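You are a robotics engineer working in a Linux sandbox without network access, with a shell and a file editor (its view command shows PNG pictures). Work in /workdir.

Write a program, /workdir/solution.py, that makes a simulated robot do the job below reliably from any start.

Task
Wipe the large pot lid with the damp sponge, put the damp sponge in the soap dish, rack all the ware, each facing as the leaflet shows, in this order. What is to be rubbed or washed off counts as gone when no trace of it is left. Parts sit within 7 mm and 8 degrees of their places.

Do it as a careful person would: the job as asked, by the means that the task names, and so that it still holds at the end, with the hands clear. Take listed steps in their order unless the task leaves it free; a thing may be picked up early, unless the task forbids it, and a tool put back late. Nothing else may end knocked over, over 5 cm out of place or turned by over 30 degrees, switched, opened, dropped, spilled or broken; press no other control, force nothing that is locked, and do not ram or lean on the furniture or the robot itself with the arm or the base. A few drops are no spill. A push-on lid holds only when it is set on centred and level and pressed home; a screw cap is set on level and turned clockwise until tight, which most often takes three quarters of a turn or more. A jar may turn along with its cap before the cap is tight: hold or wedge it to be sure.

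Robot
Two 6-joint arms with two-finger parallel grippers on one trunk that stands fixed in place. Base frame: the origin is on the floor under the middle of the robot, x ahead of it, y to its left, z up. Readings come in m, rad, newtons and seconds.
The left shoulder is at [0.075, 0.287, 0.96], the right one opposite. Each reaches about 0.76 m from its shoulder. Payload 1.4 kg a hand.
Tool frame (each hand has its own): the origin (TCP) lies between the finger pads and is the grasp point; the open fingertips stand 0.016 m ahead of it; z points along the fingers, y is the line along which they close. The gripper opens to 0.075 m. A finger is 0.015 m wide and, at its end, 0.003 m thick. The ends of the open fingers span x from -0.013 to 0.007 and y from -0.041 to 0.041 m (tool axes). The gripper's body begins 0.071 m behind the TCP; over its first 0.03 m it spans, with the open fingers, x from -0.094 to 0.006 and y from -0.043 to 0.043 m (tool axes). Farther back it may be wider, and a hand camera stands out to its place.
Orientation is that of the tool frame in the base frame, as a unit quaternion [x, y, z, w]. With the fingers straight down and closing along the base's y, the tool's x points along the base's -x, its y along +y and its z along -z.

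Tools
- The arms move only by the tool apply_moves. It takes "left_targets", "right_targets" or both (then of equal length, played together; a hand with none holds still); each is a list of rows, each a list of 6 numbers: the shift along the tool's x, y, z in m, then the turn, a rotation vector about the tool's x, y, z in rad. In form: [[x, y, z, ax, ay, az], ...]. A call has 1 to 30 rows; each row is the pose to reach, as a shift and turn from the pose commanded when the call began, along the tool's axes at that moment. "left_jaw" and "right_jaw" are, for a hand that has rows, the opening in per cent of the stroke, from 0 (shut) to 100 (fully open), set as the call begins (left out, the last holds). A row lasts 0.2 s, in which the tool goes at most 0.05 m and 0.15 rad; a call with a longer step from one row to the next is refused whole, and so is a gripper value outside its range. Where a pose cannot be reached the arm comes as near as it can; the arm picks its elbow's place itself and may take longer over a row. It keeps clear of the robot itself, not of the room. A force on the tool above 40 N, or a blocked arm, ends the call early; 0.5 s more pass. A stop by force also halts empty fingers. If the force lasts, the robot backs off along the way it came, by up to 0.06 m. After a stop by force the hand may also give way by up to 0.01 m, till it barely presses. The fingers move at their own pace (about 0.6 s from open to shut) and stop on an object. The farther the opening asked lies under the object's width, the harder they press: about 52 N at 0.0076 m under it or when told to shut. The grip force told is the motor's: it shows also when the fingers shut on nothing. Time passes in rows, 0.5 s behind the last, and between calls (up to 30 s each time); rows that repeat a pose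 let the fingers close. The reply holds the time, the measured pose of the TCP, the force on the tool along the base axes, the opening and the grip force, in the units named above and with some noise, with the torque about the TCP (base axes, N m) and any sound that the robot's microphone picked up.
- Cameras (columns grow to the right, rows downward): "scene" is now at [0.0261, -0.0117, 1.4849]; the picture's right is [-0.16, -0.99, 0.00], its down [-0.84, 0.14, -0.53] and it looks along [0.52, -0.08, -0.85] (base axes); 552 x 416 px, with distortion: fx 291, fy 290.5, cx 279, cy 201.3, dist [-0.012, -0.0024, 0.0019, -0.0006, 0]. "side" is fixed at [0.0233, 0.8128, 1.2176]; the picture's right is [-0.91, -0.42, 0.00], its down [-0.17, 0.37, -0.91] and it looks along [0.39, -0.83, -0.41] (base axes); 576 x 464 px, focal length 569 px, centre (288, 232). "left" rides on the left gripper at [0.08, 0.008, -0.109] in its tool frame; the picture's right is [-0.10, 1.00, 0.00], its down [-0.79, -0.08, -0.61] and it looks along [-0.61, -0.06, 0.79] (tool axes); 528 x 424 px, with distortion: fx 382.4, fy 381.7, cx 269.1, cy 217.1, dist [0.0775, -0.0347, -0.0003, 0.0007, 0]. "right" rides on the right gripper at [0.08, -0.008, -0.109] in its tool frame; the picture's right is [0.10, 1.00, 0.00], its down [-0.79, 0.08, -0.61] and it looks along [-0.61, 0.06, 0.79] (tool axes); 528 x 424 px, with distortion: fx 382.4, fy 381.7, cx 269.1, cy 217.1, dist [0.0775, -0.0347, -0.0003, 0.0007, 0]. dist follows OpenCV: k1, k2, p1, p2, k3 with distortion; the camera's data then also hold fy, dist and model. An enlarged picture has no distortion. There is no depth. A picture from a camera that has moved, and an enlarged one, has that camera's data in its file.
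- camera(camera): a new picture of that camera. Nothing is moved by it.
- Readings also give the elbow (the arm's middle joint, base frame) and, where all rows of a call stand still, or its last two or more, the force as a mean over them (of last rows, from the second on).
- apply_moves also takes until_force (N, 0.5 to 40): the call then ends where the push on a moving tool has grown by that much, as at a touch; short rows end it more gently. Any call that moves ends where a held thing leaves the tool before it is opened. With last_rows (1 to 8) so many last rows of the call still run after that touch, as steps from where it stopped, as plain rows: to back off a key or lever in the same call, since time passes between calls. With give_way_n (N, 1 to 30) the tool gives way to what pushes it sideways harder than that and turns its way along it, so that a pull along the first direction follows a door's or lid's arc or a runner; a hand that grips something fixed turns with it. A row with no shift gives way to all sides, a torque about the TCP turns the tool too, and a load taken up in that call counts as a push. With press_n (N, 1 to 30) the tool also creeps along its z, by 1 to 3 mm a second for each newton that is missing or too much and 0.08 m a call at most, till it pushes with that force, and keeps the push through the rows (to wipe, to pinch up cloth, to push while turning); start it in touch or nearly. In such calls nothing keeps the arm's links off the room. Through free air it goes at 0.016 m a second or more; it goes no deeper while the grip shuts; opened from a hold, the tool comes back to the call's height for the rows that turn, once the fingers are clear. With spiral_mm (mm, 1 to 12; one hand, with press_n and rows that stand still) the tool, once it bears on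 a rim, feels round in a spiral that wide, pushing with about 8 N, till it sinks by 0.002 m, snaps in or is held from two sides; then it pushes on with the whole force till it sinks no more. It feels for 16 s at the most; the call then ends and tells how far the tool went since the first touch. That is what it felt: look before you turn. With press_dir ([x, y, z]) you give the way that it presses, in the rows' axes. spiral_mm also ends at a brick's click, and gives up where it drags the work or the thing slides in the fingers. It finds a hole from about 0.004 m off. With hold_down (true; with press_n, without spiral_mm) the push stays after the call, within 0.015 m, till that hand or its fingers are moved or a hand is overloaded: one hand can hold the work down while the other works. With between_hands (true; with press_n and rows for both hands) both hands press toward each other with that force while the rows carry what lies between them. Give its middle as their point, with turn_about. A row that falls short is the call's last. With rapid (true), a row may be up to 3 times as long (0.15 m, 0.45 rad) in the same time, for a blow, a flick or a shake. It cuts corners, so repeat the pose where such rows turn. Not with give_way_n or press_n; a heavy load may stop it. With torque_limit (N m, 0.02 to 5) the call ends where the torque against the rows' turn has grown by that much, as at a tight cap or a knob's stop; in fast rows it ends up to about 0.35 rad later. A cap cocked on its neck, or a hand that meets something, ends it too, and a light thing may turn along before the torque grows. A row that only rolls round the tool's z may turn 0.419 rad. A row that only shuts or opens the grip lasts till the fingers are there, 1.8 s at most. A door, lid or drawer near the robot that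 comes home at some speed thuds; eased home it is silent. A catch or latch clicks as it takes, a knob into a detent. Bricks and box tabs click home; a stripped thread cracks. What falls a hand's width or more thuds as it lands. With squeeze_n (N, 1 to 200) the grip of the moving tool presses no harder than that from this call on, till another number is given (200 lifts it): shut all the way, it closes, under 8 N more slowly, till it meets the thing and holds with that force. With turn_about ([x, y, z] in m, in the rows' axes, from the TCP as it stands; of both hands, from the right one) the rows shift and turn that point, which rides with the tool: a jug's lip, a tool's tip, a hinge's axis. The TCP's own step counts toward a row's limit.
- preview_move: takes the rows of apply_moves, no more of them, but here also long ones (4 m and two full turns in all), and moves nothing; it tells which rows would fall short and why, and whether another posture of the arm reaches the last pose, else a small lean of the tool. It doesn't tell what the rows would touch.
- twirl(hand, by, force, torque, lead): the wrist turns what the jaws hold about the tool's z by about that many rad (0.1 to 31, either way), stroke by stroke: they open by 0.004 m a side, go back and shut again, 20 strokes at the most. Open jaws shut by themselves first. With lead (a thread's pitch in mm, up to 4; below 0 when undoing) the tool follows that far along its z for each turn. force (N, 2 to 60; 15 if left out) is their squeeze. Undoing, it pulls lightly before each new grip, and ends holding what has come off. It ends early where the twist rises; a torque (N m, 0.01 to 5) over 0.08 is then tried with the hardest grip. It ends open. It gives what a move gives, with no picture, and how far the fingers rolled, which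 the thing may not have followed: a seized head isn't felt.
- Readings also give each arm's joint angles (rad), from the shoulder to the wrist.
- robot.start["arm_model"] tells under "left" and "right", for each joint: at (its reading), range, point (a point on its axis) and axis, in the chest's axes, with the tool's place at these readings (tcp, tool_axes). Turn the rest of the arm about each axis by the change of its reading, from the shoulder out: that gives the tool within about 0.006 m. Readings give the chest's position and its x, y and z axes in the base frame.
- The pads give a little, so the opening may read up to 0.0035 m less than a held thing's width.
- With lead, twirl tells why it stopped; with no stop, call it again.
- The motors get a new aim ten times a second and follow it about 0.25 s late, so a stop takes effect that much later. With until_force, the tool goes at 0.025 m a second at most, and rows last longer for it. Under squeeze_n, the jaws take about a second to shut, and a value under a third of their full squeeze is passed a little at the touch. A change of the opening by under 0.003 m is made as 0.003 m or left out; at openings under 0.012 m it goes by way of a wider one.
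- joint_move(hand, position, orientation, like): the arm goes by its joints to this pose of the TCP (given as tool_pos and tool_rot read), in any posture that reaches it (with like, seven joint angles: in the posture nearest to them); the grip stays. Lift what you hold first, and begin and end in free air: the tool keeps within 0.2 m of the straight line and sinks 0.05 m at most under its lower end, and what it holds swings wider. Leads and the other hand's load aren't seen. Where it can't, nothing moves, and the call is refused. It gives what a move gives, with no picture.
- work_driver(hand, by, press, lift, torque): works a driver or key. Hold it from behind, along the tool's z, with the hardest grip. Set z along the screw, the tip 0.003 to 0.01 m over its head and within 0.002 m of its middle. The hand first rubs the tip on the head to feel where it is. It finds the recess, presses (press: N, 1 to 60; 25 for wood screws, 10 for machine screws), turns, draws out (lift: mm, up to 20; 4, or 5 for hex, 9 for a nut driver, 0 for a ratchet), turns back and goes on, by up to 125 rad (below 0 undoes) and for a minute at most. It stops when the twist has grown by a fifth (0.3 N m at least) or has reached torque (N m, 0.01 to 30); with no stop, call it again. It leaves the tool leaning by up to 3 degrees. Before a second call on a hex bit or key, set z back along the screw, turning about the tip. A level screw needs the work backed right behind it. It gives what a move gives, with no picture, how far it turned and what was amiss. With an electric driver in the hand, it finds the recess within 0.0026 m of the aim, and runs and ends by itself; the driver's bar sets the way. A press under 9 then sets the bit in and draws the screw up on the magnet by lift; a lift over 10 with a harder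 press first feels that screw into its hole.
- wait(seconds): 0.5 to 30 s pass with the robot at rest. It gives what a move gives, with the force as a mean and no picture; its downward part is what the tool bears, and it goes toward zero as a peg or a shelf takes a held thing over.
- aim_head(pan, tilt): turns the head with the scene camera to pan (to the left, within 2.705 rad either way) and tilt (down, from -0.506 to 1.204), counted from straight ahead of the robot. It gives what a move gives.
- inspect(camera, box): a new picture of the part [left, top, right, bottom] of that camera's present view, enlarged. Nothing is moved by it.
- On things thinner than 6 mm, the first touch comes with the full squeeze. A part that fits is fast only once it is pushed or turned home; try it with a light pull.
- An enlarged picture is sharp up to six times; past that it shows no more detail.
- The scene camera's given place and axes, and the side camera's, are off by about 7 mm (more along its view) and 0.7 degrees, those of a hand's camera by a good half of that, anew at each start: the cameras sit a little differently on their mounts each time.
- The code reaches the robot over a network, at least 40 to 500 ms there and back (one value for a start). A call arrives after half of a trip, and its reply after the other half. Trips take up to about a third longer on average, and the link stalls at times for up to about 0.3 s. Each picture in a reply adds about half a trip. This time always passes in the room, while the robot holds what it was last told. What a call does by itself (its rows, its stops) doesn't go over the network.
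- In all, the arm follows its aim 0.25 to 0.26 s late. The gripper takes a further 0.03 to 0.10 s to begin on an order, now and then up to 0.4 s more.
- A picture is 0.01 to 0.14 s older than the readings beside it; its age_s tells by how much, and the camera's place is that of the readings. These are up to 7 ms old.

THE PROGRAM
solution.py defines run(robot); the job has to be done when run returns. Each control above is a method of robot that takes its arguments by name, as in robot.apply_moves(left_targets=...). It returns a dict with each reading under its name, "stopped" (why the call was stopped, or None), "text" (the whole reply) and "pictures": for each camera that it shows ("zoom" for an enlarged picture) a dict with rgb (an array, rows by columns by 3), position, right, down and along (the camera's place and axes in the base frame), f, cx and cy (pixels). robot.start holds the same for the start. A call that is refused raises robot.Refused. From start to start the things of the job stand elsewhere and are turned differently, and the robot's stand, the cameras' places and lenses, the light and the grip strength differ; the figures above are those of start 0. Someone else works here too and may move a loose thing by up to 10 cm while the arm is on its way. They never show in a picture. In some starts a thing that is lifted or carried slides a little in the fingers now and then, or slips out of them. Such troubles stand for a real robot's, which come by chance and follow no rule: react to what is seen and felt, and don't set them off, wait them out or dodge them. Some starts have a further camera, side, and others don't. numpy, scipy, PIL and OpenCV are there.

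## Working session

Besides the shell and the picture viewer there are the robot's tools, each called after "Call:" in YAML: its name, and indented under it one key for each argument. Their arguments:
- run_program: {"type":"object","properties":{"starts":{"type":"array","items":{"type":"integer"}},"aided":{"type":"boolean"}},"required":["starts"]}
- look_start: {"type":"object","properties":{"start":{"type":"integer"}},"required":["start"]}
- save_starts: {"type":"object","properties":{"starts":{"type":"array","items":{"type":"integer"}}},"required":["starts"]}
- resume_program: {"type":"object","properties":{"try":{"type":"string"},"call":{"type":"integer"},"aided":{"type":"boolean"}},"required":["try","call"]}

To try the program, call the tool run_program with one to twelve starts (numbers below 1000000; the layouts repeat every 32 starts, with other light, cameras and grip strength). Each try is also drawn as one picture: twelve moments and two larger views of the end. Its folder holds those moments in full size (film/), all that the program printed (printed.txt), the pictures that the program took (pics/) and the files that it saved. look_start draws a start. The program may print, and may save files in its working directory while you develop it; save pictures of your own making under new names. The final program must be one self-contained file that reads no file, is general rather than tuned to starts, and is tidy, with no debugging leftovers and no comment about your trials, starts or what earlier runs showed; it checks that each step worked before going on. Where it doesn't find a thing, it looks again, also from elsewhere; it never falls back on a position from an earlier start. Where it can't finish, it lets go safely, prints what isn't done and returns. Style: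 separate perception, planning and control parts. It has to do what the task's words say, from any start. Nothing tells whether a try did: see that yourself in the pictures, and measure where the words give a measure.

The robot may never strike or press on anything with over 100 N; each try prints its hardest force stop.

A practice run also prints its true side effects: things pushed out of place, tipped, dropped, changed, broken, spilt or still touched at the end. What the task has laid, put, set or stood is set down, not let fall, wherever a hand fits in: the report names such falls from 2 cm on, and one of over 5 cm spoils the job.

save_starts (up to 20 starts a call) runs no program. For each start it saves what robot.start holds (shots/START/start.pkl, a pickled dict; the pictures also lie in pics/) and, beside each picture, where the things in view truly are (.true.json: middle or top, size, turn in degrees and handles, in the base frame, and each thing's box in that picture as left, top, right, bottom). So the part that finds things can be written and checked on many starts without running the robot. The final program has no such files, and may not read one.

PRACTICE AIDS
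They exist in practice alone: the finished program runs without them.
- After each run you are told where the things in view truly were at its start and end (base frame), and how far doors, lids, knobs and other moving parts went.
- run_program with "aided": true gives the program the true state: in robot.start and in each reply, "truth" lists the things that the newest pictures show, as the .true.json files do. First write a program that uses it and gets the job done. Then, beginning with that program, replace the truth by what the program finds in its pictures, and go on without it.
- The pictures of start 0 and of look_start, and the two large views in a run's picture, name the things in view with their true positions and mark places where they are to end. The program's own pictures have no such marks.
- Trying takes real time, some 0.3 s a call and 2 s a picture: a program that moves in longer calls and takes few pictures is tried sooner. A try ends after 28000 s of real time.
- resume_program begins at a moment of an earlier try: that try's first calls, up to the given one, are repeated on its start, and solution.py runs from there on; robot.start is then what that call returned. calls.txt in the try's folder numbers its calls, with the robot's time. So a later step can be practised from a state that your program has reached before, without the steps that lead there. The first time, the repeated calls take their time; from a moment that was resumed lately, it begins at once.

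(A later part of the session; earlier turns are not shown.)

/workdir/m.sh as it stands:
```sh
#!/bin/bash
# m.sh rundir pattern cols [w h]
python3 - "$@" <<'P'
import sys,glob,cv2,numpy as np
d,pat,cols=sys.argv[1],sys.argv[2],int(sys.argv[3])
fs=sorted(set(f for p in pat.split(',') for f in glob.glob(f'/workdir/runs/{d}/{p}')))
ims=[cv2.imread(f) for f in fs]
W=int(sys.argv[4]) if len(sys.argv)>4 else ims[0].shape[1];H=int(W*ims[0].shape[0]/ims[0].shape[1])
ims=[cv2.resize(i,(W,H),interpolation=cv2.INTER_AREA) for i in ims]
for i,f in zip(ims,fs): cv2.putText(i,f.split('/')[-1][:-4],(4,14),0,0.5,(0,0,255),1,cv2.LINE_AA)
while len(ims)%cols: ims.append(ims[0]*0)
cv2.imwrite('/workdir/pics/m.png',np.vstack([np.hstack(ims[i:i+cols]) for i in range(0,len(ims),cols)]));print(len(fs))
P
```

```bash
cd /workdir; cut -c1-200 runs/029_start0/log.txt | head -190
```

```text
MOVE left large lid [425.1 212.5   0. ] to [730.8  -9.7 103.5] merit 2.37 lean 35 t 0 c58 w67
   fit large lid 0.88 [ 0.6 -0.5  0.4  0.3 -0.4 -0. ] d001
   fit large lid 0.88 [ 1.2  1.9  0.3  0.  -0.7  0. ] d002
  shut large lid open 29.5 F [0.6 1.3 2.5] miss [-1.  -0.5 -1.  -3.1  1.8  3.2] [] t 140 c70 w81
  lifted large lid open 29.0 F [ 0.3  1.1 -2.4] miss [-4.6  1.  -4.4 -1.1 18.6  3.2] [] t 144 c73 w86
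  hover large lid open 29.0 F [-0.8  0.6  0.3] miss [-3.5  0.9 -6.1  9.3 29.   5. ] [] t 153 c75 w96
   fit large lid 0.71 [ 0.  -0.2 -0.7 -5.2  8.5 -4.2] d003
   sighted False
  in large lid open 29.0 F [-0.7 -0.8 -0.6] miss [ 0.2  0.2  1.8  1.3 -0.7 -3.3] ['1.8'] t 159 c81 w103
  in large lid open 29.0 F [-3.2  0.6 -0.5] miss [ 0.4 -0.2  1.2 -3.7 -7.  -6. ] ['1.3'] t 161 c85 w106
  in large lid open 29.0 F [ 0.1 -0.1 -0.5] miss [-0.7  0.7 -0.2 -2.2  2.2 -5.2] ['1.0'] t 164 c89 w110
  out large lid open 45.9 F [ 2.  -1.3  0.1] miss [  1.6  -1.2   3.6 -11.4 -15.6  -5.5] [] t 167 c94 w114
   fit large lid 0.44 [ 0.3  0.4 -5.6  9.2 20.  -1. ] d008
survey seated 14  d009 t 176 c114 w127
SAVED c114 call 114 t 175.6 wall 127
MOVE left small lid [626.1 195.3   0. ] to [669.8  -8.8  89. ] merit 1.39 lean 30 t 176 c114 w128
   fit small lid 0.84 [ 1.1 -0.7  2.5 -0.  -0.4  0. ] d010
   fit small lid 0.88 [ 1.3  1.7  1.9 -0.1 -1.  -0. ] d011
  shut small lid open 29.0 F [ 1.7 -0.2  1.3] miss [-1.2 -0.3 -1.2  1.7  5.2 -2.7] [] t 202 c129 w142
  lifted small lid open 28.4 F [-2.8  0.1 -0.5] miss [-2.7  0.9  3.4  2.2  7.8 -2.2] [] t 206 c132 w147
  hover small lid open 28.4 F [-1.4  2.3 -0.5] miss [-5.1  0.1 -3.1  9.  21.2 -9.4] [] t 213 c133 w155
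   fit small lid 0.78 [ 1.9 -0.7  1.1  3.7 10.9  3.3] d012
   sighted False
  in small lid open 28.4 F [-0.2  0.4 -0.8] miss [-1.6  1.  -0.5  3.2  6.4 -2.4] ['1.9'] t 220 c140 w164
  in small lid open 28.4 F [-3.1  1.1 -0.5] miss [-1.2  0.4 -2.4  0.5  7.2 -3.2] ['2.8'] t 222 c144 w167
  in small lid open 28.4 F [-1.1  1.   1. ] miss [-1.3 -1.4  0.5  1.3  6.7 -2.9] ['2.0'] t 225 c148 w171
  out small lid open 45.5 F [ 2.5 -1.4  0.3] miss [ 0.4 -1.8  0.8 -4.8 -5.   0.6] [] t 228 c153 w176
   fit small lid 0.37 [ -3.9   0.1   0.1  -2.2 -30.4   4.7] d017
survey seated 14  d018 t 238 c173 w191
SAVED c173 call 173 t 237.8 wall 191
MOVE left plate [534.8 378.4  -0. ] to [591.9  -7.6  89. ] merit 2.34 lean 60 t 238 c173 w193
   fit plate 0.72 [ 2.   1.1  0.2  0.  -0.1 -0. ] d019
   fit plate 0.64 [ 1.4  1.4  0.4  0.1  0.1 -0. ] d020
  shut plate open 5.9 F [-0.4 -0.5  1.2] miss [  2.2  -0.7   2.3   2.3 -10.5  -5.2] [] t 261 c184 w205
  lifted plate open 2.0 F [ 0.7 -0.3 -1.6] miss [ -0.2  -0.3  -0.   -0.9  15.6 -11.4] [] t 264 c186 w208
  hover plate open 2.0 F [ 3.8  0.3 -0.8] miss [-1.6  1.7 -0.5 11.2  9.9  7.7] [] t 272 c188 w219
   fit plate 0.80 [ 1.6 -1.7  5.  13.3 -2.  27.8] d021
   sighted False
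  in plate open 2.3 F [ 0.1  0.  -0.3] miss [-1.2 -0.6  3.  -2.5 -1.6 -4.8] ['3.3'] t 281 c196 w229
  in plate open 2.3 F [-4.1  0.2 -1.4] miss [-5.5 -1.2  0.8 -9.6 14.4 -6.2] ['5.7'] t 283 c200 w233
  in plate open 2.3 F [-0.8  0.2  0.7] miss [ -4.4  -2.2   4.2 -18.7  15.3 -12.3] ['6.5'] t 286 c204 w239
  out plate open 12.2 F [-1.1 -0.3 -0.6] miss [ 0.5 -1.9 -1.4 -7.3 -2.6 -0.8] [] t 289 c209 w244
   fit plate 0.22 [ 2.2 -5.4  4.3 -4.  11.  -0.5] d026
survey NOT SEATED 14  d027 t 296 c228 w257
   at plate [ 515.8 -423.9   -0. ] 1
SAVED c228 call 228 t 296.3 wall 257
MOVE right plate [ 579.5 -673.6    0. ] to [591.9  -7.6  89. ] merit 1.37 lean 48 t 296 c228 w259
   fit plate 0.75 [ 2.9  1.2  0.8 -0.1 -0.1 -0. ] d028
   fit plate 0.58 [ 0.  -0.1  2.7 -0.2 -0.1  0. ] d029
  shut plate open 0.0 F [-1.   0.4  0.2] miss [ 1.3 -1.2  1.2 -0.7 -5.   2.9] [] t 319 c241 w272
TROUBLE the plate is not in the fingers t 319 c241 w272 [('<lambda>', 1936), ('rack_one', 1928), ('carry', 1744), ('take', 1669), ('grasp', 1665), ('shut_on', 1650), ('check_grip', 1642)]
survey seated 14  d030 t 327 c260 w285
   at plate [ 599.1 -677.6   -0. ] 0
SAVED c260 call 260 t 327.0 wall 285
MOVE right plate [ 599.1 -677.6   -0. ] to [591.9  -7.6  89. ] merit 1.99 lean 54 t 327 c260 w286
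   fit plate 0.72 [ 2.7  1.1 -0.  -0.1  0.   0. ] d031
   fit plate 0.64 [ 1.1  0.   2.8 -0.1 -0.  -0. ] d032
  shut plate open 0.0 F [ 1.2 -0.8 -0.7] miss [ 1.1 -1.2  1.2 -5.  -3.5 -4.3] [] t 348 c271 w299
TROUBLE the plate is not in the fingers t 348 c271 w299 [('<lambda>', 1936), ('rack_one', 1928), ('carry', 1744), ('take', 1669), ('grasp', 1665), ('shut_on', 1650), ('check_grip', 1642)]
survey seated 14  d033 t 357 c290 w312
   at plate [ 613.9 -684.2   -0. ] 0
SAVED c290 call 290 t 357.2 wall 312
MOVE right plate [ 613.9 -684.2   -0. ] to [591.9  -7.6  89. ] merit 2.08 lean 54 t 357 c290 w314
   fit plate 0.75 [ 2.9  1.2  1.1 -0.2 -0.3  0. ] d034
   fit plate 0.66 [-1.  -0.9  2.1 -0.1  0.  -0. ] d035
  call 302 apply_moves t 379.9 stopped in row 1 (right hand): the held thing left the tool; the commanded pose is now the measured one ['stopped in row 1 (right hand): the held thing left the tool; th
  shut plate open 0.7 F [-0.5  0.8  0. ] miss [ 0.5  0.5 -0.3  4.7 -0.   0.9] [] t 380 c302 w326
TROUBLE the plate is not in the fingers t 380 c302 w326 [('<lambda>', 1936), ('rack_one', 1928), ('carry', 1744), ('take', 1669), ('grasp', 1665), ('shut_on', 1650), ('check_grip', 1642)]
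survey seated 14  d036 t 389 c322 w341
   at plate [ 639.6 -693.3   -0. ] 0
SAVED c322 call 322 t 389.4 wall 341
MOVE right plate [ 639.6 -693.3   -0. ] to [591.9  -7.6  89. ] merit 2.33 lean 60 t 389 c322 w343
   fit plate 0.67 [ 3.   1.5  0.5 -0.2 -0.   0. ] d037
   fit plate 0.67 [ 0.5 -0.8  1.  -0.   0.2  0. ] d038
  shut plate open 7.2 F [-1.2  1.3  1.6] miss [ 0.9  0.2  0.7  0.9 -3.1  3.8] [] t 411 c332 w354
  lifted plate open 4.9 F [ 0.8 -3.3 -1.3] miss [-1.7  0.4 -4.4 16.7 19.3 -7. ] [] t 414 c334 w359
  hover plate open 4.9 F [ 3.6 -0.1 -1.2] miss [ -0.1   0.4  -3.1 -16.4   2.7  -0.7] [] t 421 c335 w370
   fit plate 0.26 [ 19.2  -0.3 -10.5   0.1 244.6  15.4] d039
   sighted ('0.87', 661, array([-0.6,  0.6, -1. , -3.8, -0. ,  0.1]), array([-0.6,  0.4, -0.5, -2.1, -0.9,  0.3]))
  call 343 apply_moves t 429.6 stopped in row 5 (right hand): the force on the tool changed by as much as was asked; the commanded pose now lies on the row's line, as far along as the tool got ["stopp
  in plate open 5.2 F [ 0.2 -1.1  2.2] miss [  7.2  -0.6  -2.5  53.8 -61.1   5.5] ['20.3'] t 430 c343 w392
  hover plate open 5.0 F [-3.4 -0.1 -0.6] miss [-0.3 -2.6 -2.8 -7.9  9.6 -0.9] [] t 435 c349 w402
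   fit plate 0.27 [ 15.6  -0.3 -13.1  -2.3 243.9  18.9] d041
   sighted ('0.88', 661, array([-0.3, -1.1,  0.9, -1.4, -0.8, -3.4]), array([-0.2, -0.9,  0.7, -1.1, -0.2, -2.7]))
  call 357 apply_moves t 443.2 stopped in row 5 (right hand): the force on the tool changed by as much as was asked; the commanded pose now lies on the row's line, as far along as the tool got ["stopp
  in plate open 5.2 F [-1.  -0.2  1. ] miss [  7.4  -0.6  -0.1  38.5 -43.4   1. ] ['24.9'] t 443 c357 w421
  hover plate open 5.0 F [-2.2 -0.5 -0.2] miss [-0.6 -1.5 -3.1 -9.8  6.  -5.2] [] t 448 c363 w430
   fit plate 0.33 [ 15.7  -0.3 -15.5  -0.7 244.5  16.4] d043
   sighted ('0.88', 657, array([-0.2, -0.6,  0.3, -0.3, -0.2, -0.5]), array([-0.2, -0.5,  0.2, -0.2, -0.1, -0.4]))
  call 371 apply_moves t 456.2 stopped in row 5 (right hand): the force on the tool changed by as much as was asked; the commanded pose now lies on the row's line, as far along as the tool got ["stopp
  in plate open 5.2 F [-1.8 -1.2  1.1] miss [  7.1  -1.2  -0.8  47.2 -48.8   3.8] ['23.7'] t 456 c371 w446
TROUBLE the plate does not go into its place t 458 c375 w450 [('<lambda>', 1936), ('rack_one', 1928), ('carry', 1745), ('put', 1730)]
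  hover plate open 5.0 F [ 0.1  0.1 -0.1] miss [ -2.7  -0.6  -3.  -17.1   8.9   7.9] [] t 467 c378 w461
   fit plate 0.08 [ 20.4   0.2  -2.8   1.2 244.7   2.4] d045
  call 384 apply_moves t 475.2 stopped in row 17 (right hand): the force on the tool changed by as much as was asked; the commanded pose now lies on the row's line, as far along as the tool got ["stop
  call 385 apply_moves t 476.7 stopped in row 3 (right hand): the force on the tool changed by as much as was asked; the commanded pose now lies on the row's line, as far along as the tool got ["stopp
  in plate open 5.0 F [-1.9  0.4  2.2] miss [  6.2   0.7   5.1  16.5 -51.5 -27.6] ['20.4'] t 477 c385 w475
  hover plate open 5.0 F [-0.3  0.5 -0.8] miss [ -2.   -1.7  -6.9 -17.9  17.4   3.1] [] t 483 c391 w484
   fit plate 0.17 [ 28.5   1.1  -3.3   6.3 245.1   7. ] d047
  call 399 apply_moves t 493.4 stopped in row 17 (right hand): the force on the tool changed by as much as was asked; the commanded pose now lies on the row's line, as far along as the tool got ["stop
  call 400 apply_moves t 494.8 stopped in row 3 (right hand): the force on the tool changed by as much as was asked; the commanded pose now lies on the row's line, as far along as the tool got ["stopp
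  in plate open 5.0 F [-2.   0.8  1.4] miss [  6.1   1.3   6.9  13.5 -46.6 -32.7] ['20.7'] t 495 c400 w500
  hover plate open 5.0 F [-0.2  0.5 -2.1] miss [ -2.1  -1.6  -6.6 -17.4  11.8  -0.6] [] t 501 c406 w509
   fit plate 0.18 [ 24.2   1.   -5.6   5.3 244.5   7.3] d049
  call 412 apply_moves t 509.9 stopped in row 17 (right hand): the force on the tool changed by as much as was asked; the commanded pose now lies on the row's line, as far along as the tool got ["stop
  call 413 apply_moves t 511.2 stopped in row 3 (right hand): the force on the tool changed by as much as was asked; the commanded pose now lies on the row's line, as far along as the tool got ["stopp
  in plate open 5.0 F [-0.8  1.9  3.3] miss [  6.6   1.    4.8  13.7 -49.2 -35. ] ['20.7'] t 511 c413 w522
  out plate open 11.9 F [ 1.1  0.9 -0.6] miss [  2.8  -0.2   2.8   7.5 -11.5  -6. ] [] t 521 c420 w535
survey seated 14  d052 t 532 c441 w551
   at plate [555.9 215.1  -0. ] -1
SAVED c441 call 441 t 532.1 wall 551
MOVE left plate [555.9 215.1  -0. ] to [541.7  -6.8  89. ] merit 2.43 lean 60 t 532 c441 w553
   fit plate 0.67 [ 1.4 -1.1 -0.3  0.   0.1  0. ] d053
   fit plate 0.65 [ 2.5  1.2  1.2 -0.  -0.2 -0. ] d054
  shut plate open 3.2 F [ 0.4 -0.8  2. ] miss [  2.2  -0.3   3.2  -6.  -20.3   7.3] [] t 559 c454 w568
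  lifted plate open 1.6 F [-0.6 -1.2 -1.6] miss [-0.8 -0.3 -0.9  1.5  4.9 -1.1] [] t 562 c456 w572
  call 457 apply_moves t 568.4 stopped in row 27 (left hand): the held thing left the tool; the commanded pose is now the measured one ['stopped in row 27 (left hand): the held thing left the tool; th
TROUBLE the left arm was stopped on its way t 568 c457 w580 [('<lambda>', 1936), ('rack_one', 1928), ('carry', 1745), ('put', 1720), ('go', 1543), ('travel', 1494)]
survey seated 14  d055 t 578 c476 w594
   at plate [535.4 146.4  -0. ] 0
SAVED c476 call 476 t 577.8 wall 594
MOVE right plate [535.4 146.4  -0. ] to [541.7  -6.8  89. ] merit 2.43 lean 60 t 578 c476 w596
   fit plate 0.38 [-3.  -7.1  0.3  0.1 -0.1 -0. ] d056
   fit plate 0.26 [ 2.9  1.1 -1.2 -0.2  0.2  0. ] d057
TROUBLE the plate is not where it was t 599 c484 w608 [('<lambda>', 1936), ('rack_one', 1928), ('carry', 1744), ('take', 1669), ('grasp', 1661), ('look_closely', 1634)]
survey seated 14  d058 t 613 c504 w625
   at plate [543.1 138.3  -0. ] 0
SAVED c504 call 504 t 613.1 wall 625
MOVE right plate [543.1 138.3  -0. ] to [541.7  -6.8  89. ] merit 2.42 lean 60 t 613 c504 w627
   fit plate 0.27 [-9.9 -0.8 -0.3 -0.1  0.   0. ] d059
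TROUBLE the plate is not where it was t 630 c507 w634 [('<lambda>', 1936), ('rack_one', 1928), ('carry', 1744), ('take', 1669), ('grasp', 1658), ('look_closely', 1634)]
survey seated 14  d060 t 643 c527 w651
   at plate [535.4 146.3  -0. ] 0
SAVED c527 call 527 t 642.6 wall 651
MOVE right plate [535.4 146.3  -0. ] to [541.7  -6.8  89. ] merit 2.42 lean 60 t 643 c527 w653
   fit plate 0.41 [ -4.6 -11.    0.2   0.1  -0.1   0. ] d061
   fit plate 0.21 [ 1.1  3.4  1.   0.1 -0.1  0. ] d062
TROUBLE the plate is not where it was t 664 c535 w664 [('<lambda>', 1936), ('rack_one', 1928), ('carry', 1744), ('take', 1669), ('grasp', 1661), ('look_closely', 1634)]
survey seated 14  d063 t 678 c555 w681
   at plate [414.4  24.1  -0. ] 1
SAVED c555 call 555 t 677.8 wall 681
MOVE left plate [414.4  24.1  -0. ] to [541.7  -6.8  89. ] merit 2.35 lean 60 t 678 c555 w682
   fit plate 0.22 [ 5.8 -5.1  0.7 -0.1 -0.1  0. ] d064
TROUBLE the plate is not where it was t 689 c557 w687 [('<lambda>', 1936), ('rack_one', 1928), ('carry', 1744), ('take', 1669), ('grasp', 1658), ('look_closely', 1634)]
survey seated 14  d065 t 698 c576 w698
   at plate [535.6 146.6  -0. ] -1
SAVED c576 call 576 t 697.8 wall 698
MOVE right plate [535.6 146.6  -0. ] to [491.5  -6.1  89. ] merit 2.45 lean 60 t 698 c576 w700
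   fit plate 0.44 [-5.  -9.6  0.2  0.1 -0.1 -0. ] d066
   fit plate 0.28 [ 4.9  2.   0.1  0.  -0.  -0. ] d067
TROUBLE the plate is not where it was t 719 c585 w711 [('<lambda>', 1936), ('rack_one', 1928), ('carry', 1744), ('take', 1669), ('grasp', 1661), ('look_closely', 1634)]
survey seated 14  d068 t 733 c605 w727
   at plate [543.4 138.1   0. ] 0
SAVED c605 call 605 t 732.6 wall 727
MOVE right plate [543.4 138.1   0. ] to [491.5  -6.1  89. ] merit 2.45 lean 60 t 733 c605 w729
   fit plate 0.36 [-11.8  -1.7   0.7   0.1  -0.1   0. ] d069
   fit plate 0.32 [ 1.4  1.4 -0.2  0.   0.1  0. ] d070
TROUBLE the plate is not where it was t 753 c613 w740 [('<lambda>', 1936), ('rack_one', 1928), ('carry', 1744), ('take', 1669), ('grasp', 1661), ('look_closely', 1634)]
survey seated 14  d071 t 767 c633 w756
   at plate [535.4 146.5  -0. ] 0
SAVED c633 call 633 t 766.8 wall 756
MOVE right plate [535.4 146.5  -0. ] to [491.5  -6.1  89. ] merit 2.45 lean 60 t 767 c633 w758
   fit plate 0.42 [-3.9 -9.9  0.2  0.  -0.   0. ] d072
   fit plate 0.27 [ 0.7  0.7  0.8  0.  -0.1 -0. ] d073
TROUBLE the plate is not where it was t 785 c639 w767 [('<lambda>', 1936), ('rack_one', 1928), ('carry', 1744), ('take', 1669), ('grasp', 1661), ('look_closely', 1634)]
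survey seated 14  d074 t 799 c659 w783
   at plate [543.2 138.3  -0. ] 0
SAVED c659 call 659 t 799.2 wall 783
MOVE right plate [543.2 138.3  -0. ] to [491.5  -6.1  89. ] merit 2.45 lean 60 t 799 c659 w785
   fit plate 0.35 [-9.9 -9.2 -0.1 -0.  -0.1  0. ] d075
TROUBLE the plate is not where it was t 815 c662 w792 [('<lambda>', 1936), ('rack_one', 1928), ('carry', 1744), ('take', 1669), ('grasp', 1658), ('look_closely', 1634)]
survey seated 14  d076 t 828 c682 w807
   at plate [535.3 146.6  -0. ] 0
SAVED c682 call 682 t 827.6 wall 807
MOVE right plate [535.3 146.6  -0. ] to [491.5  -6.1  89. ] merit 2.45 lean 60 t 828 c682 w808
   fit plate 0.43 [-3.9 -8.4  0.3  0.1 -0.1  0. ] d077
   fit plate 0.33 [ 4.2 -0.5 -1.3 -0.1  0.1  0. ] d078
TROUBLE the plate is not where it was t 849 c691 w820 [('<lambda>', 1936), ('rack_one', 1928), ('carry', 1744), ('take', 1669), ('grasp', 1661), ('look_closely', 1634)]
survey seated 14  d079 t 862 c711 w835
   at plate [543.3 138.4  -0. ] 0
SAVED c711 call 711 t 862.5 wall 835
MOVE right tumbler [ 336.8 -226.7   -0. ] to [ 608.  -149.8   15.3] merit 2.72 lean 40 t 862 c711 w836
   fit tumbler 0.74 [-2.2 -0.7  3.2  0.2  0.1 -0. ] d080
   fit tumbler 0.76 [ 1.1 -3.9  1.2 -0.1 -0.2  0. ] d081
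  shut tumbler open 51.7 F [-1.1  0.3  0.7] miss [ 0.5 -0.1 -0.3 -2.3 -4.8 -1.7] [] t 885 c722 w849
  lifted tumbler open 51.5 F [-0.5  0.5 -1.1] miss [-2.  -0.8 -0.4 -5.2  9.3 -4.3] [] t 890 c725 w855
  hover tumbler open 51.5 F [-1.2 -0.7 -0.7] miss [-2.1  0.2  2.5 -1.6  9.8  7.2] [] t 896 c726 w861
   fit tumbler 0.77 [  4.4  -0.2   0.7  -1.  157.4   1.7] d082
   sighted False
  in tumbler open 51.7 F [-1.   0.9  1. ] miss [-0.2 -0.3  3.8 -3.3 -1.6  2.5] ['3.8'] t 905 c733 w873
```

View /workdir/runs/029_start0/film.png

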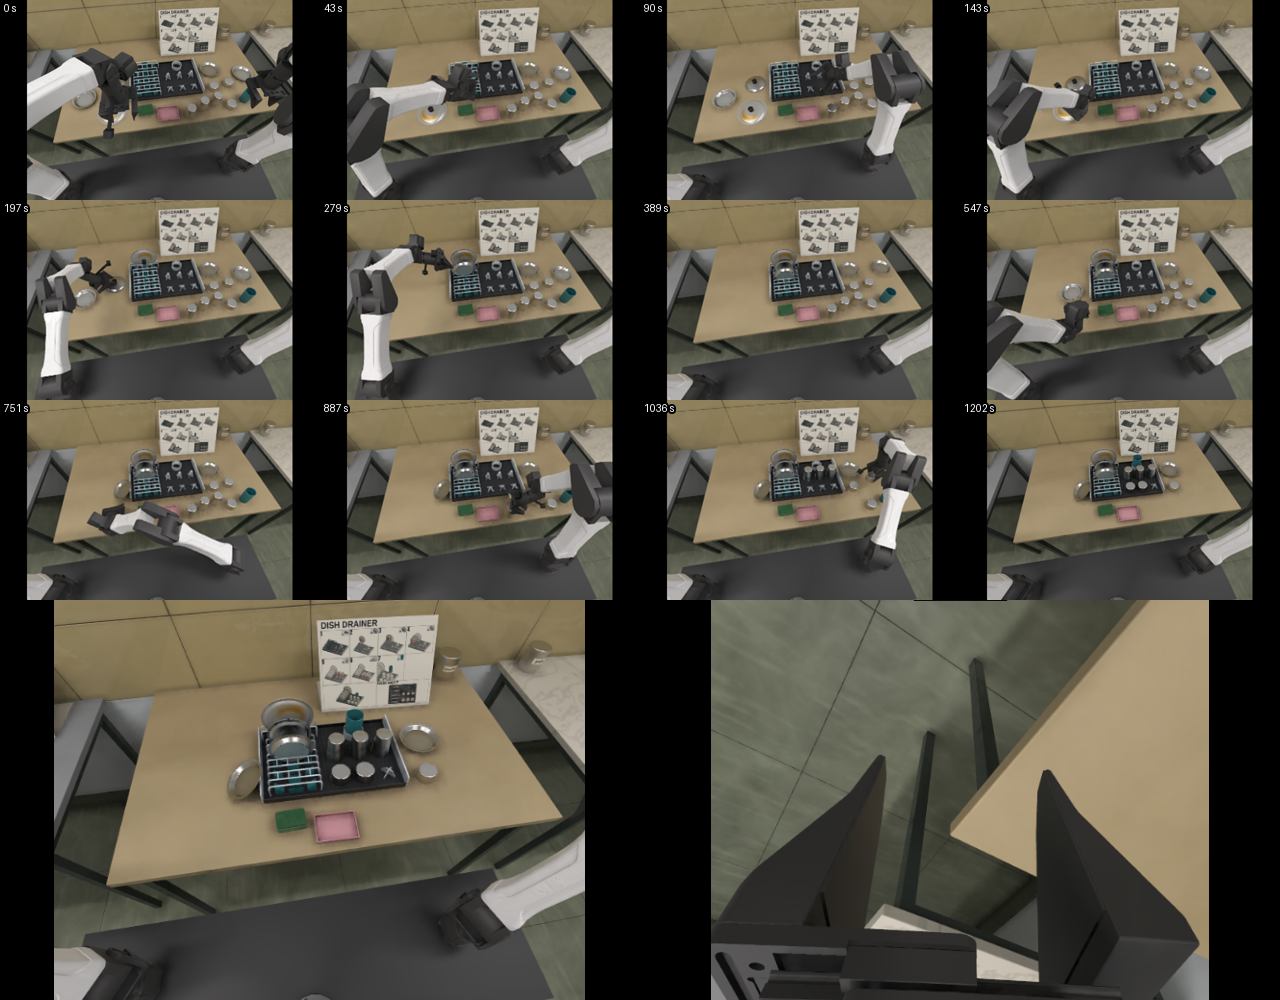

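```bash
cd /workdir && cut -c1-200 runs/029_start0/log.txt | tail -n +190; ./m.sh 029_start0 'd019*,d020*,d021*,d028*,d029*,d031*,d032*,d034*,d035*,d037*,d038*,d039*' 4 500
```

```text
  in tumbler open 51.7 F [-1.   0.9  1. ] miss [-0.2 -0.3  3.8 -3.3 -1.6  2.5] ['3.8'] t 905 c733 w873
  out tumbler open 61.6 F [ 1.6  0.8 -0.9] miss [  1.8  -1.2   1.9   0.8 -10.4  -1.9] [] t 909 c738 w878
   fit tumbler 0.81 [  1.9   0.4   6.2   5.3 -19.    3.5] d085
survey seated 13 MISSING d086 t 916 c757 w890
   at tumbler [ 414.1 -254.7    0. ] -1
SAVED c757 call 757 t 915.8 wall 890
MOVE right tumbler [ 391.4 -395.3    0. ] to [ 606.9 -227.    15.3] merit 2.72 lean 40 t 916 c757 w891
   fit tumbler 0.64 [-3.   2.3  4.  -0.  -0.2 -0. ] d087
   fit tumbler 0.56 [-2.5 -0.5  1.3 -0.1 -0.1 -0. ] d088
  shut tumbler open 51.7 F [ 1.  -0.2  0.5] miss [ 0.1 -0.8  0.9  0.1 -3.8 -3.5] [] t 936 c768 w903
  lifted tumbler open 51.5 F [ 0.9  0.4 -1.3] miss [-3.6  1.9 -0.6  1.  -0.5 -2.3] [] t 941 c771 w907
  hover tumbler open 51.5 F [-1.   0.6 -0.4] miss [-5.  -1.1  3.5  5.4  7.8 -3.9] [] t 944 c772 w912
   fit tumbler 0.69 [  4.5   0.1   2.6   4.5 166.3  -4.5] d089
   sighted False
  in tumbler open 51.3 F [-1.4  0.8  0.5] miss [ 2.6  0.1  2.7  6.3 -1.4 -0.9] ['3.7'] t 952 c777 w922
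  out tumbler open 61.4 F [ 1.5  0.4 -0.8] miss [  4.7   1.4   0.7   5.4 -14.2  -3. ] [] t 956 c782 w927
   fit tumbler 0.71 [  0.1   1.7   7.  -13.7 -12.   16.5] d092
survey seated 13 MISSING d093 t 962 c801 w939
SAVED c801 call 801 t 961.5 wall 939
MOVE right tumbler [ 414.  -254.8    0. ] to [ 605.7 -304.1   15.3] merit 2.72 lean 40 t 962 c801 w940
   fit tumbler 0.78 [-6.4  1.1  4.4 -0.1 -0.3 -0. ] d094
   fit tumbler 0.63 [-0.7 -0.9  0.6 -0.2 -0.2  0. ] d095
  shut tumbler open 51.7 F [-0.5  0.4 -1. ] miss [ 0.3 -0.1  0.4 -1.2 -0.5  6.7] [] t 983 c813 w952
  lifted tumbler open 51.5 F [-0.3  0.1 -1.9] miss [-2.8  0.4 -1.5 -3.   8.3  8. ] [] t 988 c816 w957
  hover tumbler open 51.5 F [-2.6  0.  -0.4] miss [-2.1 -0.1  4.4 -9.3  2.9 -5.2] [] t 993 c817 w963
   fit tumbler 0.59 [ 2.9 -0.3  1.8 -4.5 97.8  3.2] d096
   sighted False
  in tumbler open 51.5 F [-0.2  0.6  2. ] miss [ 1.6  1.   3.2  8.1 -5.6  4.7] ['3.7'] t 1001 c824 w976
  out tumbler open 61.4 F [ 1.4 -0.1 -0.1] miss [  2.    0.8   0.    3.9 -11.9   2.4] [] t 1005 c829 w982
   fit tumbler 0.74 [  1.2   2.5   6.  -20.5 -17.5 -13.4] d099
survey seated 14  d100 t 1011 c848 w994
   at plate [535.8 147.6  -0. ] 0
SAVED c848 call 848 t 1010.9 wall 994
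MOVE right bowl [ 511.3 -534.4    0. ] to [ 515.5 -148.4   15.3] merit 2.52 lean 20 t 1011 c848 w996
   fit bowl 0.74 [ 1.1  0.8  2.  -0.1  0.1 -0. ] d101
   fit bowl 0.68 [-2.2  1.   3.7 -0.3  0.1 -0. ] d102
  shut bowl open 62.5 F [ 2.2 -0.4  0. ] miss [ 1.  -0.6  0.3  3.4 -6.   1.6] [] t 1031 c859 w1008
  lifted bowl open 62.1 F [-0.1 -0.1 -0.7] miss [-2.   1.2 -1.1 10.5  3.8  2. ] [] t 1036 c862 w1013
  hover bowl open 62.1 F [-0.2 -0.1  0.3] miss [-1.1 -1.   0.   5.6  6.3 -0.4] [] t 1041 c863 w1020
   fit bowl 0.71 [ 4.7 -0.7 -5.5 -6.5  2.1  2.2] d103
   sighted ('0.95', 627, array([ 0.1,  1. , -0.1,  1.5, -0.4,  2.4]), array([ 0.1,  0.8, -0.1,  1.2, -0.2,  2.2]))
  call 870 apply_moves t 1048.9 stopped in row 8 (right hand): the force on the tool changed by as much as was asked; the commanded pose now lies on the row's line, as far along as the tool got ["stop
  in bowl open 62.1 F [-1.4 -0.1  5.1] miss [ -2.1  -1.4   9.5 -10.3  13.7   0.2] ['9.8'] t 1050 c871 w1033
  out bowl open 66.1 F [ 2.7  1.  -0.5] miss [ -2.6  -1.    7.3 -12.8  15.5   2.5] [] t 1054 c876 w1041
   fit bowl 0.86 [  2.8   0.    5.1 -14.6  -8.3   1.3] d106
survey seated 14  d107 t 1061 c896 w1053
SAVED c896 call 896 t 1061.3 wall 1053
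MOVE right bowl [ 354.5 -484.4    0. ] to [ 514.4 -225.6   15.3] merit 2.20 lean 30 t 1061 c896 w1055
   fit bowl 0.75 [-1.   2.9  3.7 -0.  -0.2  0. ] d108
   fit bowl 0.67 [-4.1  0.7  1.8 -0.2 -0.2 -0. ] d109
  shut bowl open 61.7 F [ 0.8  0.3 -0.4] miss [-3.3  2.1 -1.6  7.6 13.   4.1] [] t 1082 c907 w1065
  lifted bowl open 61.4 F [-0.1  0.7 -1.5] miss [-0.4 -0.2 -0.7  1.4  5.1  2.2] [] t 1086 c910 w1070
  hover bowl open 61.4 F [-0.4 -0.2  0.2] miss [ 1.  -0.5  2.5 -2.  -1.7 -0.8] [] t 1091 c911 w1076
   fit bowl 0.70 [ -2.8  -0.3  -2.6   0.3 -37.5  -0.3] d110
   sighted ('0.88', 270, array([-0.2,  0.1,  0.4, -1.3, -0.5, -2.3]), array([-0.2,  0.1,  0.4, -1.2, -0.4, -2.1]))
  call 918 apply_moves t 1098.7 stopped in row 8 (right hand): the force on the tool changed by as much as was asked; the commanded pose now lies on the row's line, as far along as the tool got ["stop
  call 919 apply_moves t 1100.2 stopped in row 3 (right hand): the force on the tool changed by as much as was asked; the commanded pose now lies on the row's line, as far along as the tool got ["stop
  in bowl open 61.4 F [-1.1 -1.5  6. ] miss [-1.8 -0.7 -0.1  1.6  9.  -3.8] ['10.6'] t 1100 c919 w1091
  out bowl open 66.2 F [ 1.9  0.6 -0.1] miss [-1.6 -0.5 -0.1 -9.3 12.6  1.3] [] t 1105 c924 w1100
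   fit bowl 0.82 [  1.7   1.3   3.8 -19.8  -7.1  -0. ] d113
survey seated 14  d114 t 1111 c944 w1112
   at plate [543.8 137.7  -0. ] -1
SAVED c944 call 944 t 1111.1 wall 1112
MOVE right cutlery cup [ 378.9 -584.    -0. ] to [ 699.1 -228.4   15.3] merit 2.61 lean 50 t 1111 c944 w1125
   fit cutlery cup 0.92 [-5.3  0.5  2.9 -0.  -0.1  0. ] d115
   fit cutlery cup 0.85 [-0.5  0.2 -1.  -0.2  0.1  0. ] d116
  shut cutlery cup open 56.9 F [-1.  -0.1  1.3] miss [ 1.   0.2  0.4 -1.  -0.6 -1. ] [] t 1144 c955 w1142
  lifted cutlery cup open 56.5 F [-0.1 -0.2 -1.4] miss [-0.4  1.8 -2.2  7.3  5.4 -3.7] [] t 1148 c958 w1146
  hover cutlery cup open 56.5 F [-2.9 -0.8 -0.4] miss [-0.2  1.5  0.5  1.   2.9  3.9] [] t 1154 c959 w1152
   fit cutlery cup 0.82 [ 0.4 -0.7  0.5  3.   0.7 -3.6] d117
   sighted False
  in cutlery cup open 56.5 F [-0.8 -0.6  8. ] miss [ 15.9   0.7  25.8   3.9 -89.4  -0.9] ['30.3'] t 1162 c966 w1163
  hover cutlery cup open 56.5 F [ 0.   0.7 -1.1] miss [ 0.9 -1.8  1.4 -8.  -3.3  1.7] [] t 1167 c971 w1173
   fit cutlery cup 0.85 [ 2.5  0.1 -3.1 -0.6 50.8  0.8] d119
   sighted False
  in cutlery cup open 56.5 F [-2.1  0.2  7.4] miss [ 15.2   1.   25.7  16.9 -89.3  -4.2] ['29.9'] t 1175 c978 w1184
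  hover cutlery cup open 56.3 F [-1.3 -0.4 -1.4] miss [ 1.6  0.4  4.6  9.5 -8.  -1.1] [] t 1180 c983 w1194
   fit cutlery cup 0.88 [  5.6   0.   -8.    1.4 136.8  -2. ] d121
   sighted False
  in cutlery cup open 56.3 F [-0.3 -0.4  0.2] miss [-1.   0.1  1.  -4.2  9.5 -0.2] ['1.4'] t 1188 c990 w1206
  out cutlery cup open 65.3 F [ 1.4 -0.5  0. ] miss [ 0.5  0.6 -0.9 -4.   6.1  3.8] [] t 1192 c995 w1212
   fit cutlery cup 0.70 [-2.1  2.1  0.4 24.6  7.9  3. ] d124
survey seated 13 MISSING d125 t 1199 c1014 w1225
SAVED c1014 call 1014 t 1198.7 wall 1225
END ['putting the sponge in the soap dish', 'racking a plate', 'racking a plate', 'racking a plate', 'racking a bowl'] t 1198.7 wall 1238
12
```

View /workdir/pics/m.png

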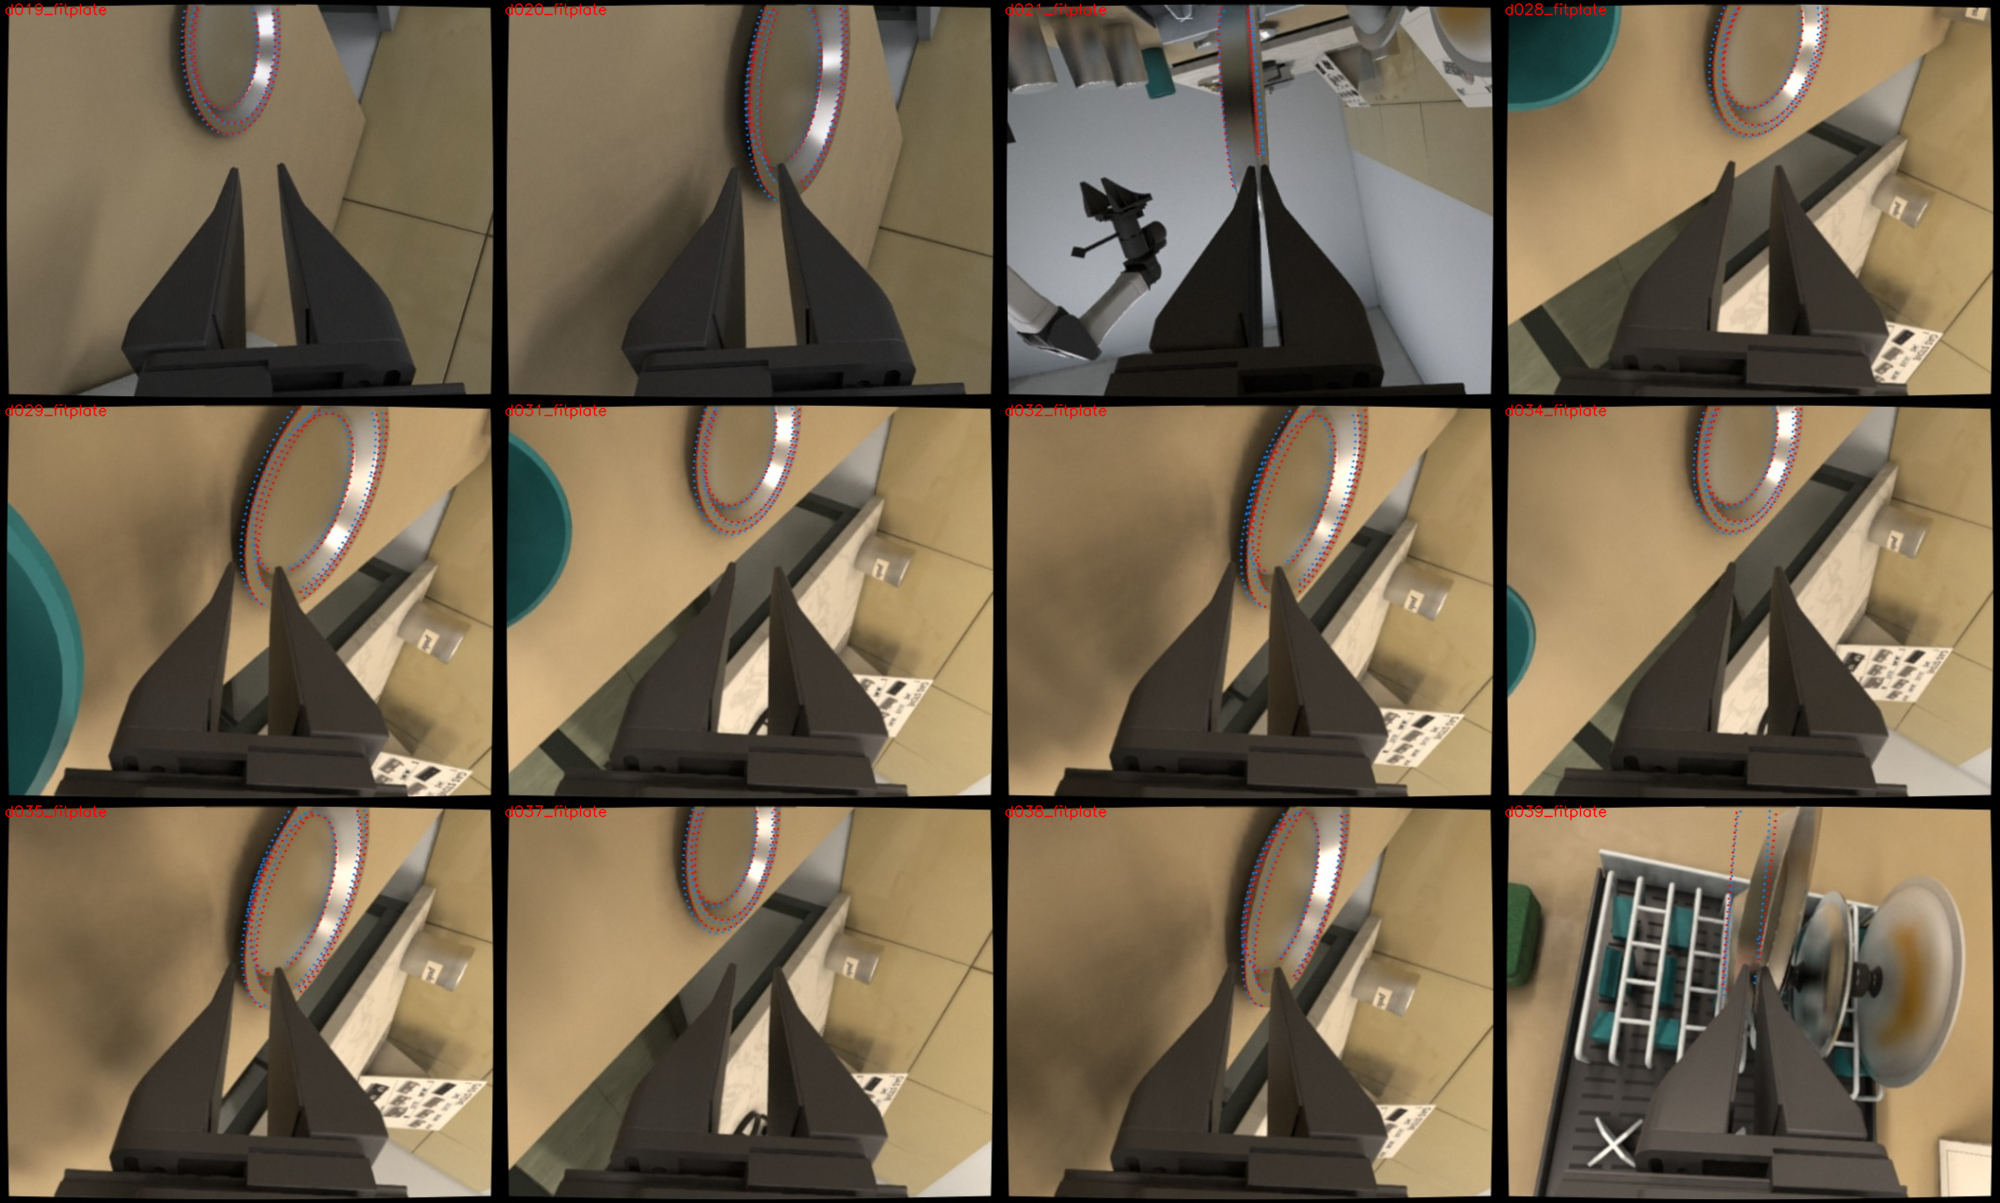

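```bash
cd /workdir && ./m.sh 029_start0 'd003*,d012*,d082*,d089*,d096*,d103*,d110*,d117*,d119*,d121*,d045*,d054*' 4 500; cp pics/m.png pics/m1.png; ./m.sh 029_start0 'd006*,d007*,d015*,d016*,d024*,d025*,d083*,d104*,d118*,d122*' 2 1000; cp pics/m.png pics/m2.png; python3 - <<'P'
import cv2,numpy as np
ims=[cv2.imread(f'/workdir/runs/029_start0/{n}.jpg') for n in ('d008_fitlargelid','d017_fitsmalllid','d026_fitplate','d124_fitcutlerycup')]
print(ims[0].shape)
h,w=ims[0].shape[:2]
c=[cv2.resize(i[0:520,int(w*.33):int(w*.33)+640],None,fx=1.5,fy=1.5) for i in ims]
cv2.imwrite('/workdir/pics/m3.png',np.vstack([np.hstack(c[:2]),np.hstack(c[2:])]))
P
```

```text
12
10
(733, 1595, 3)
```

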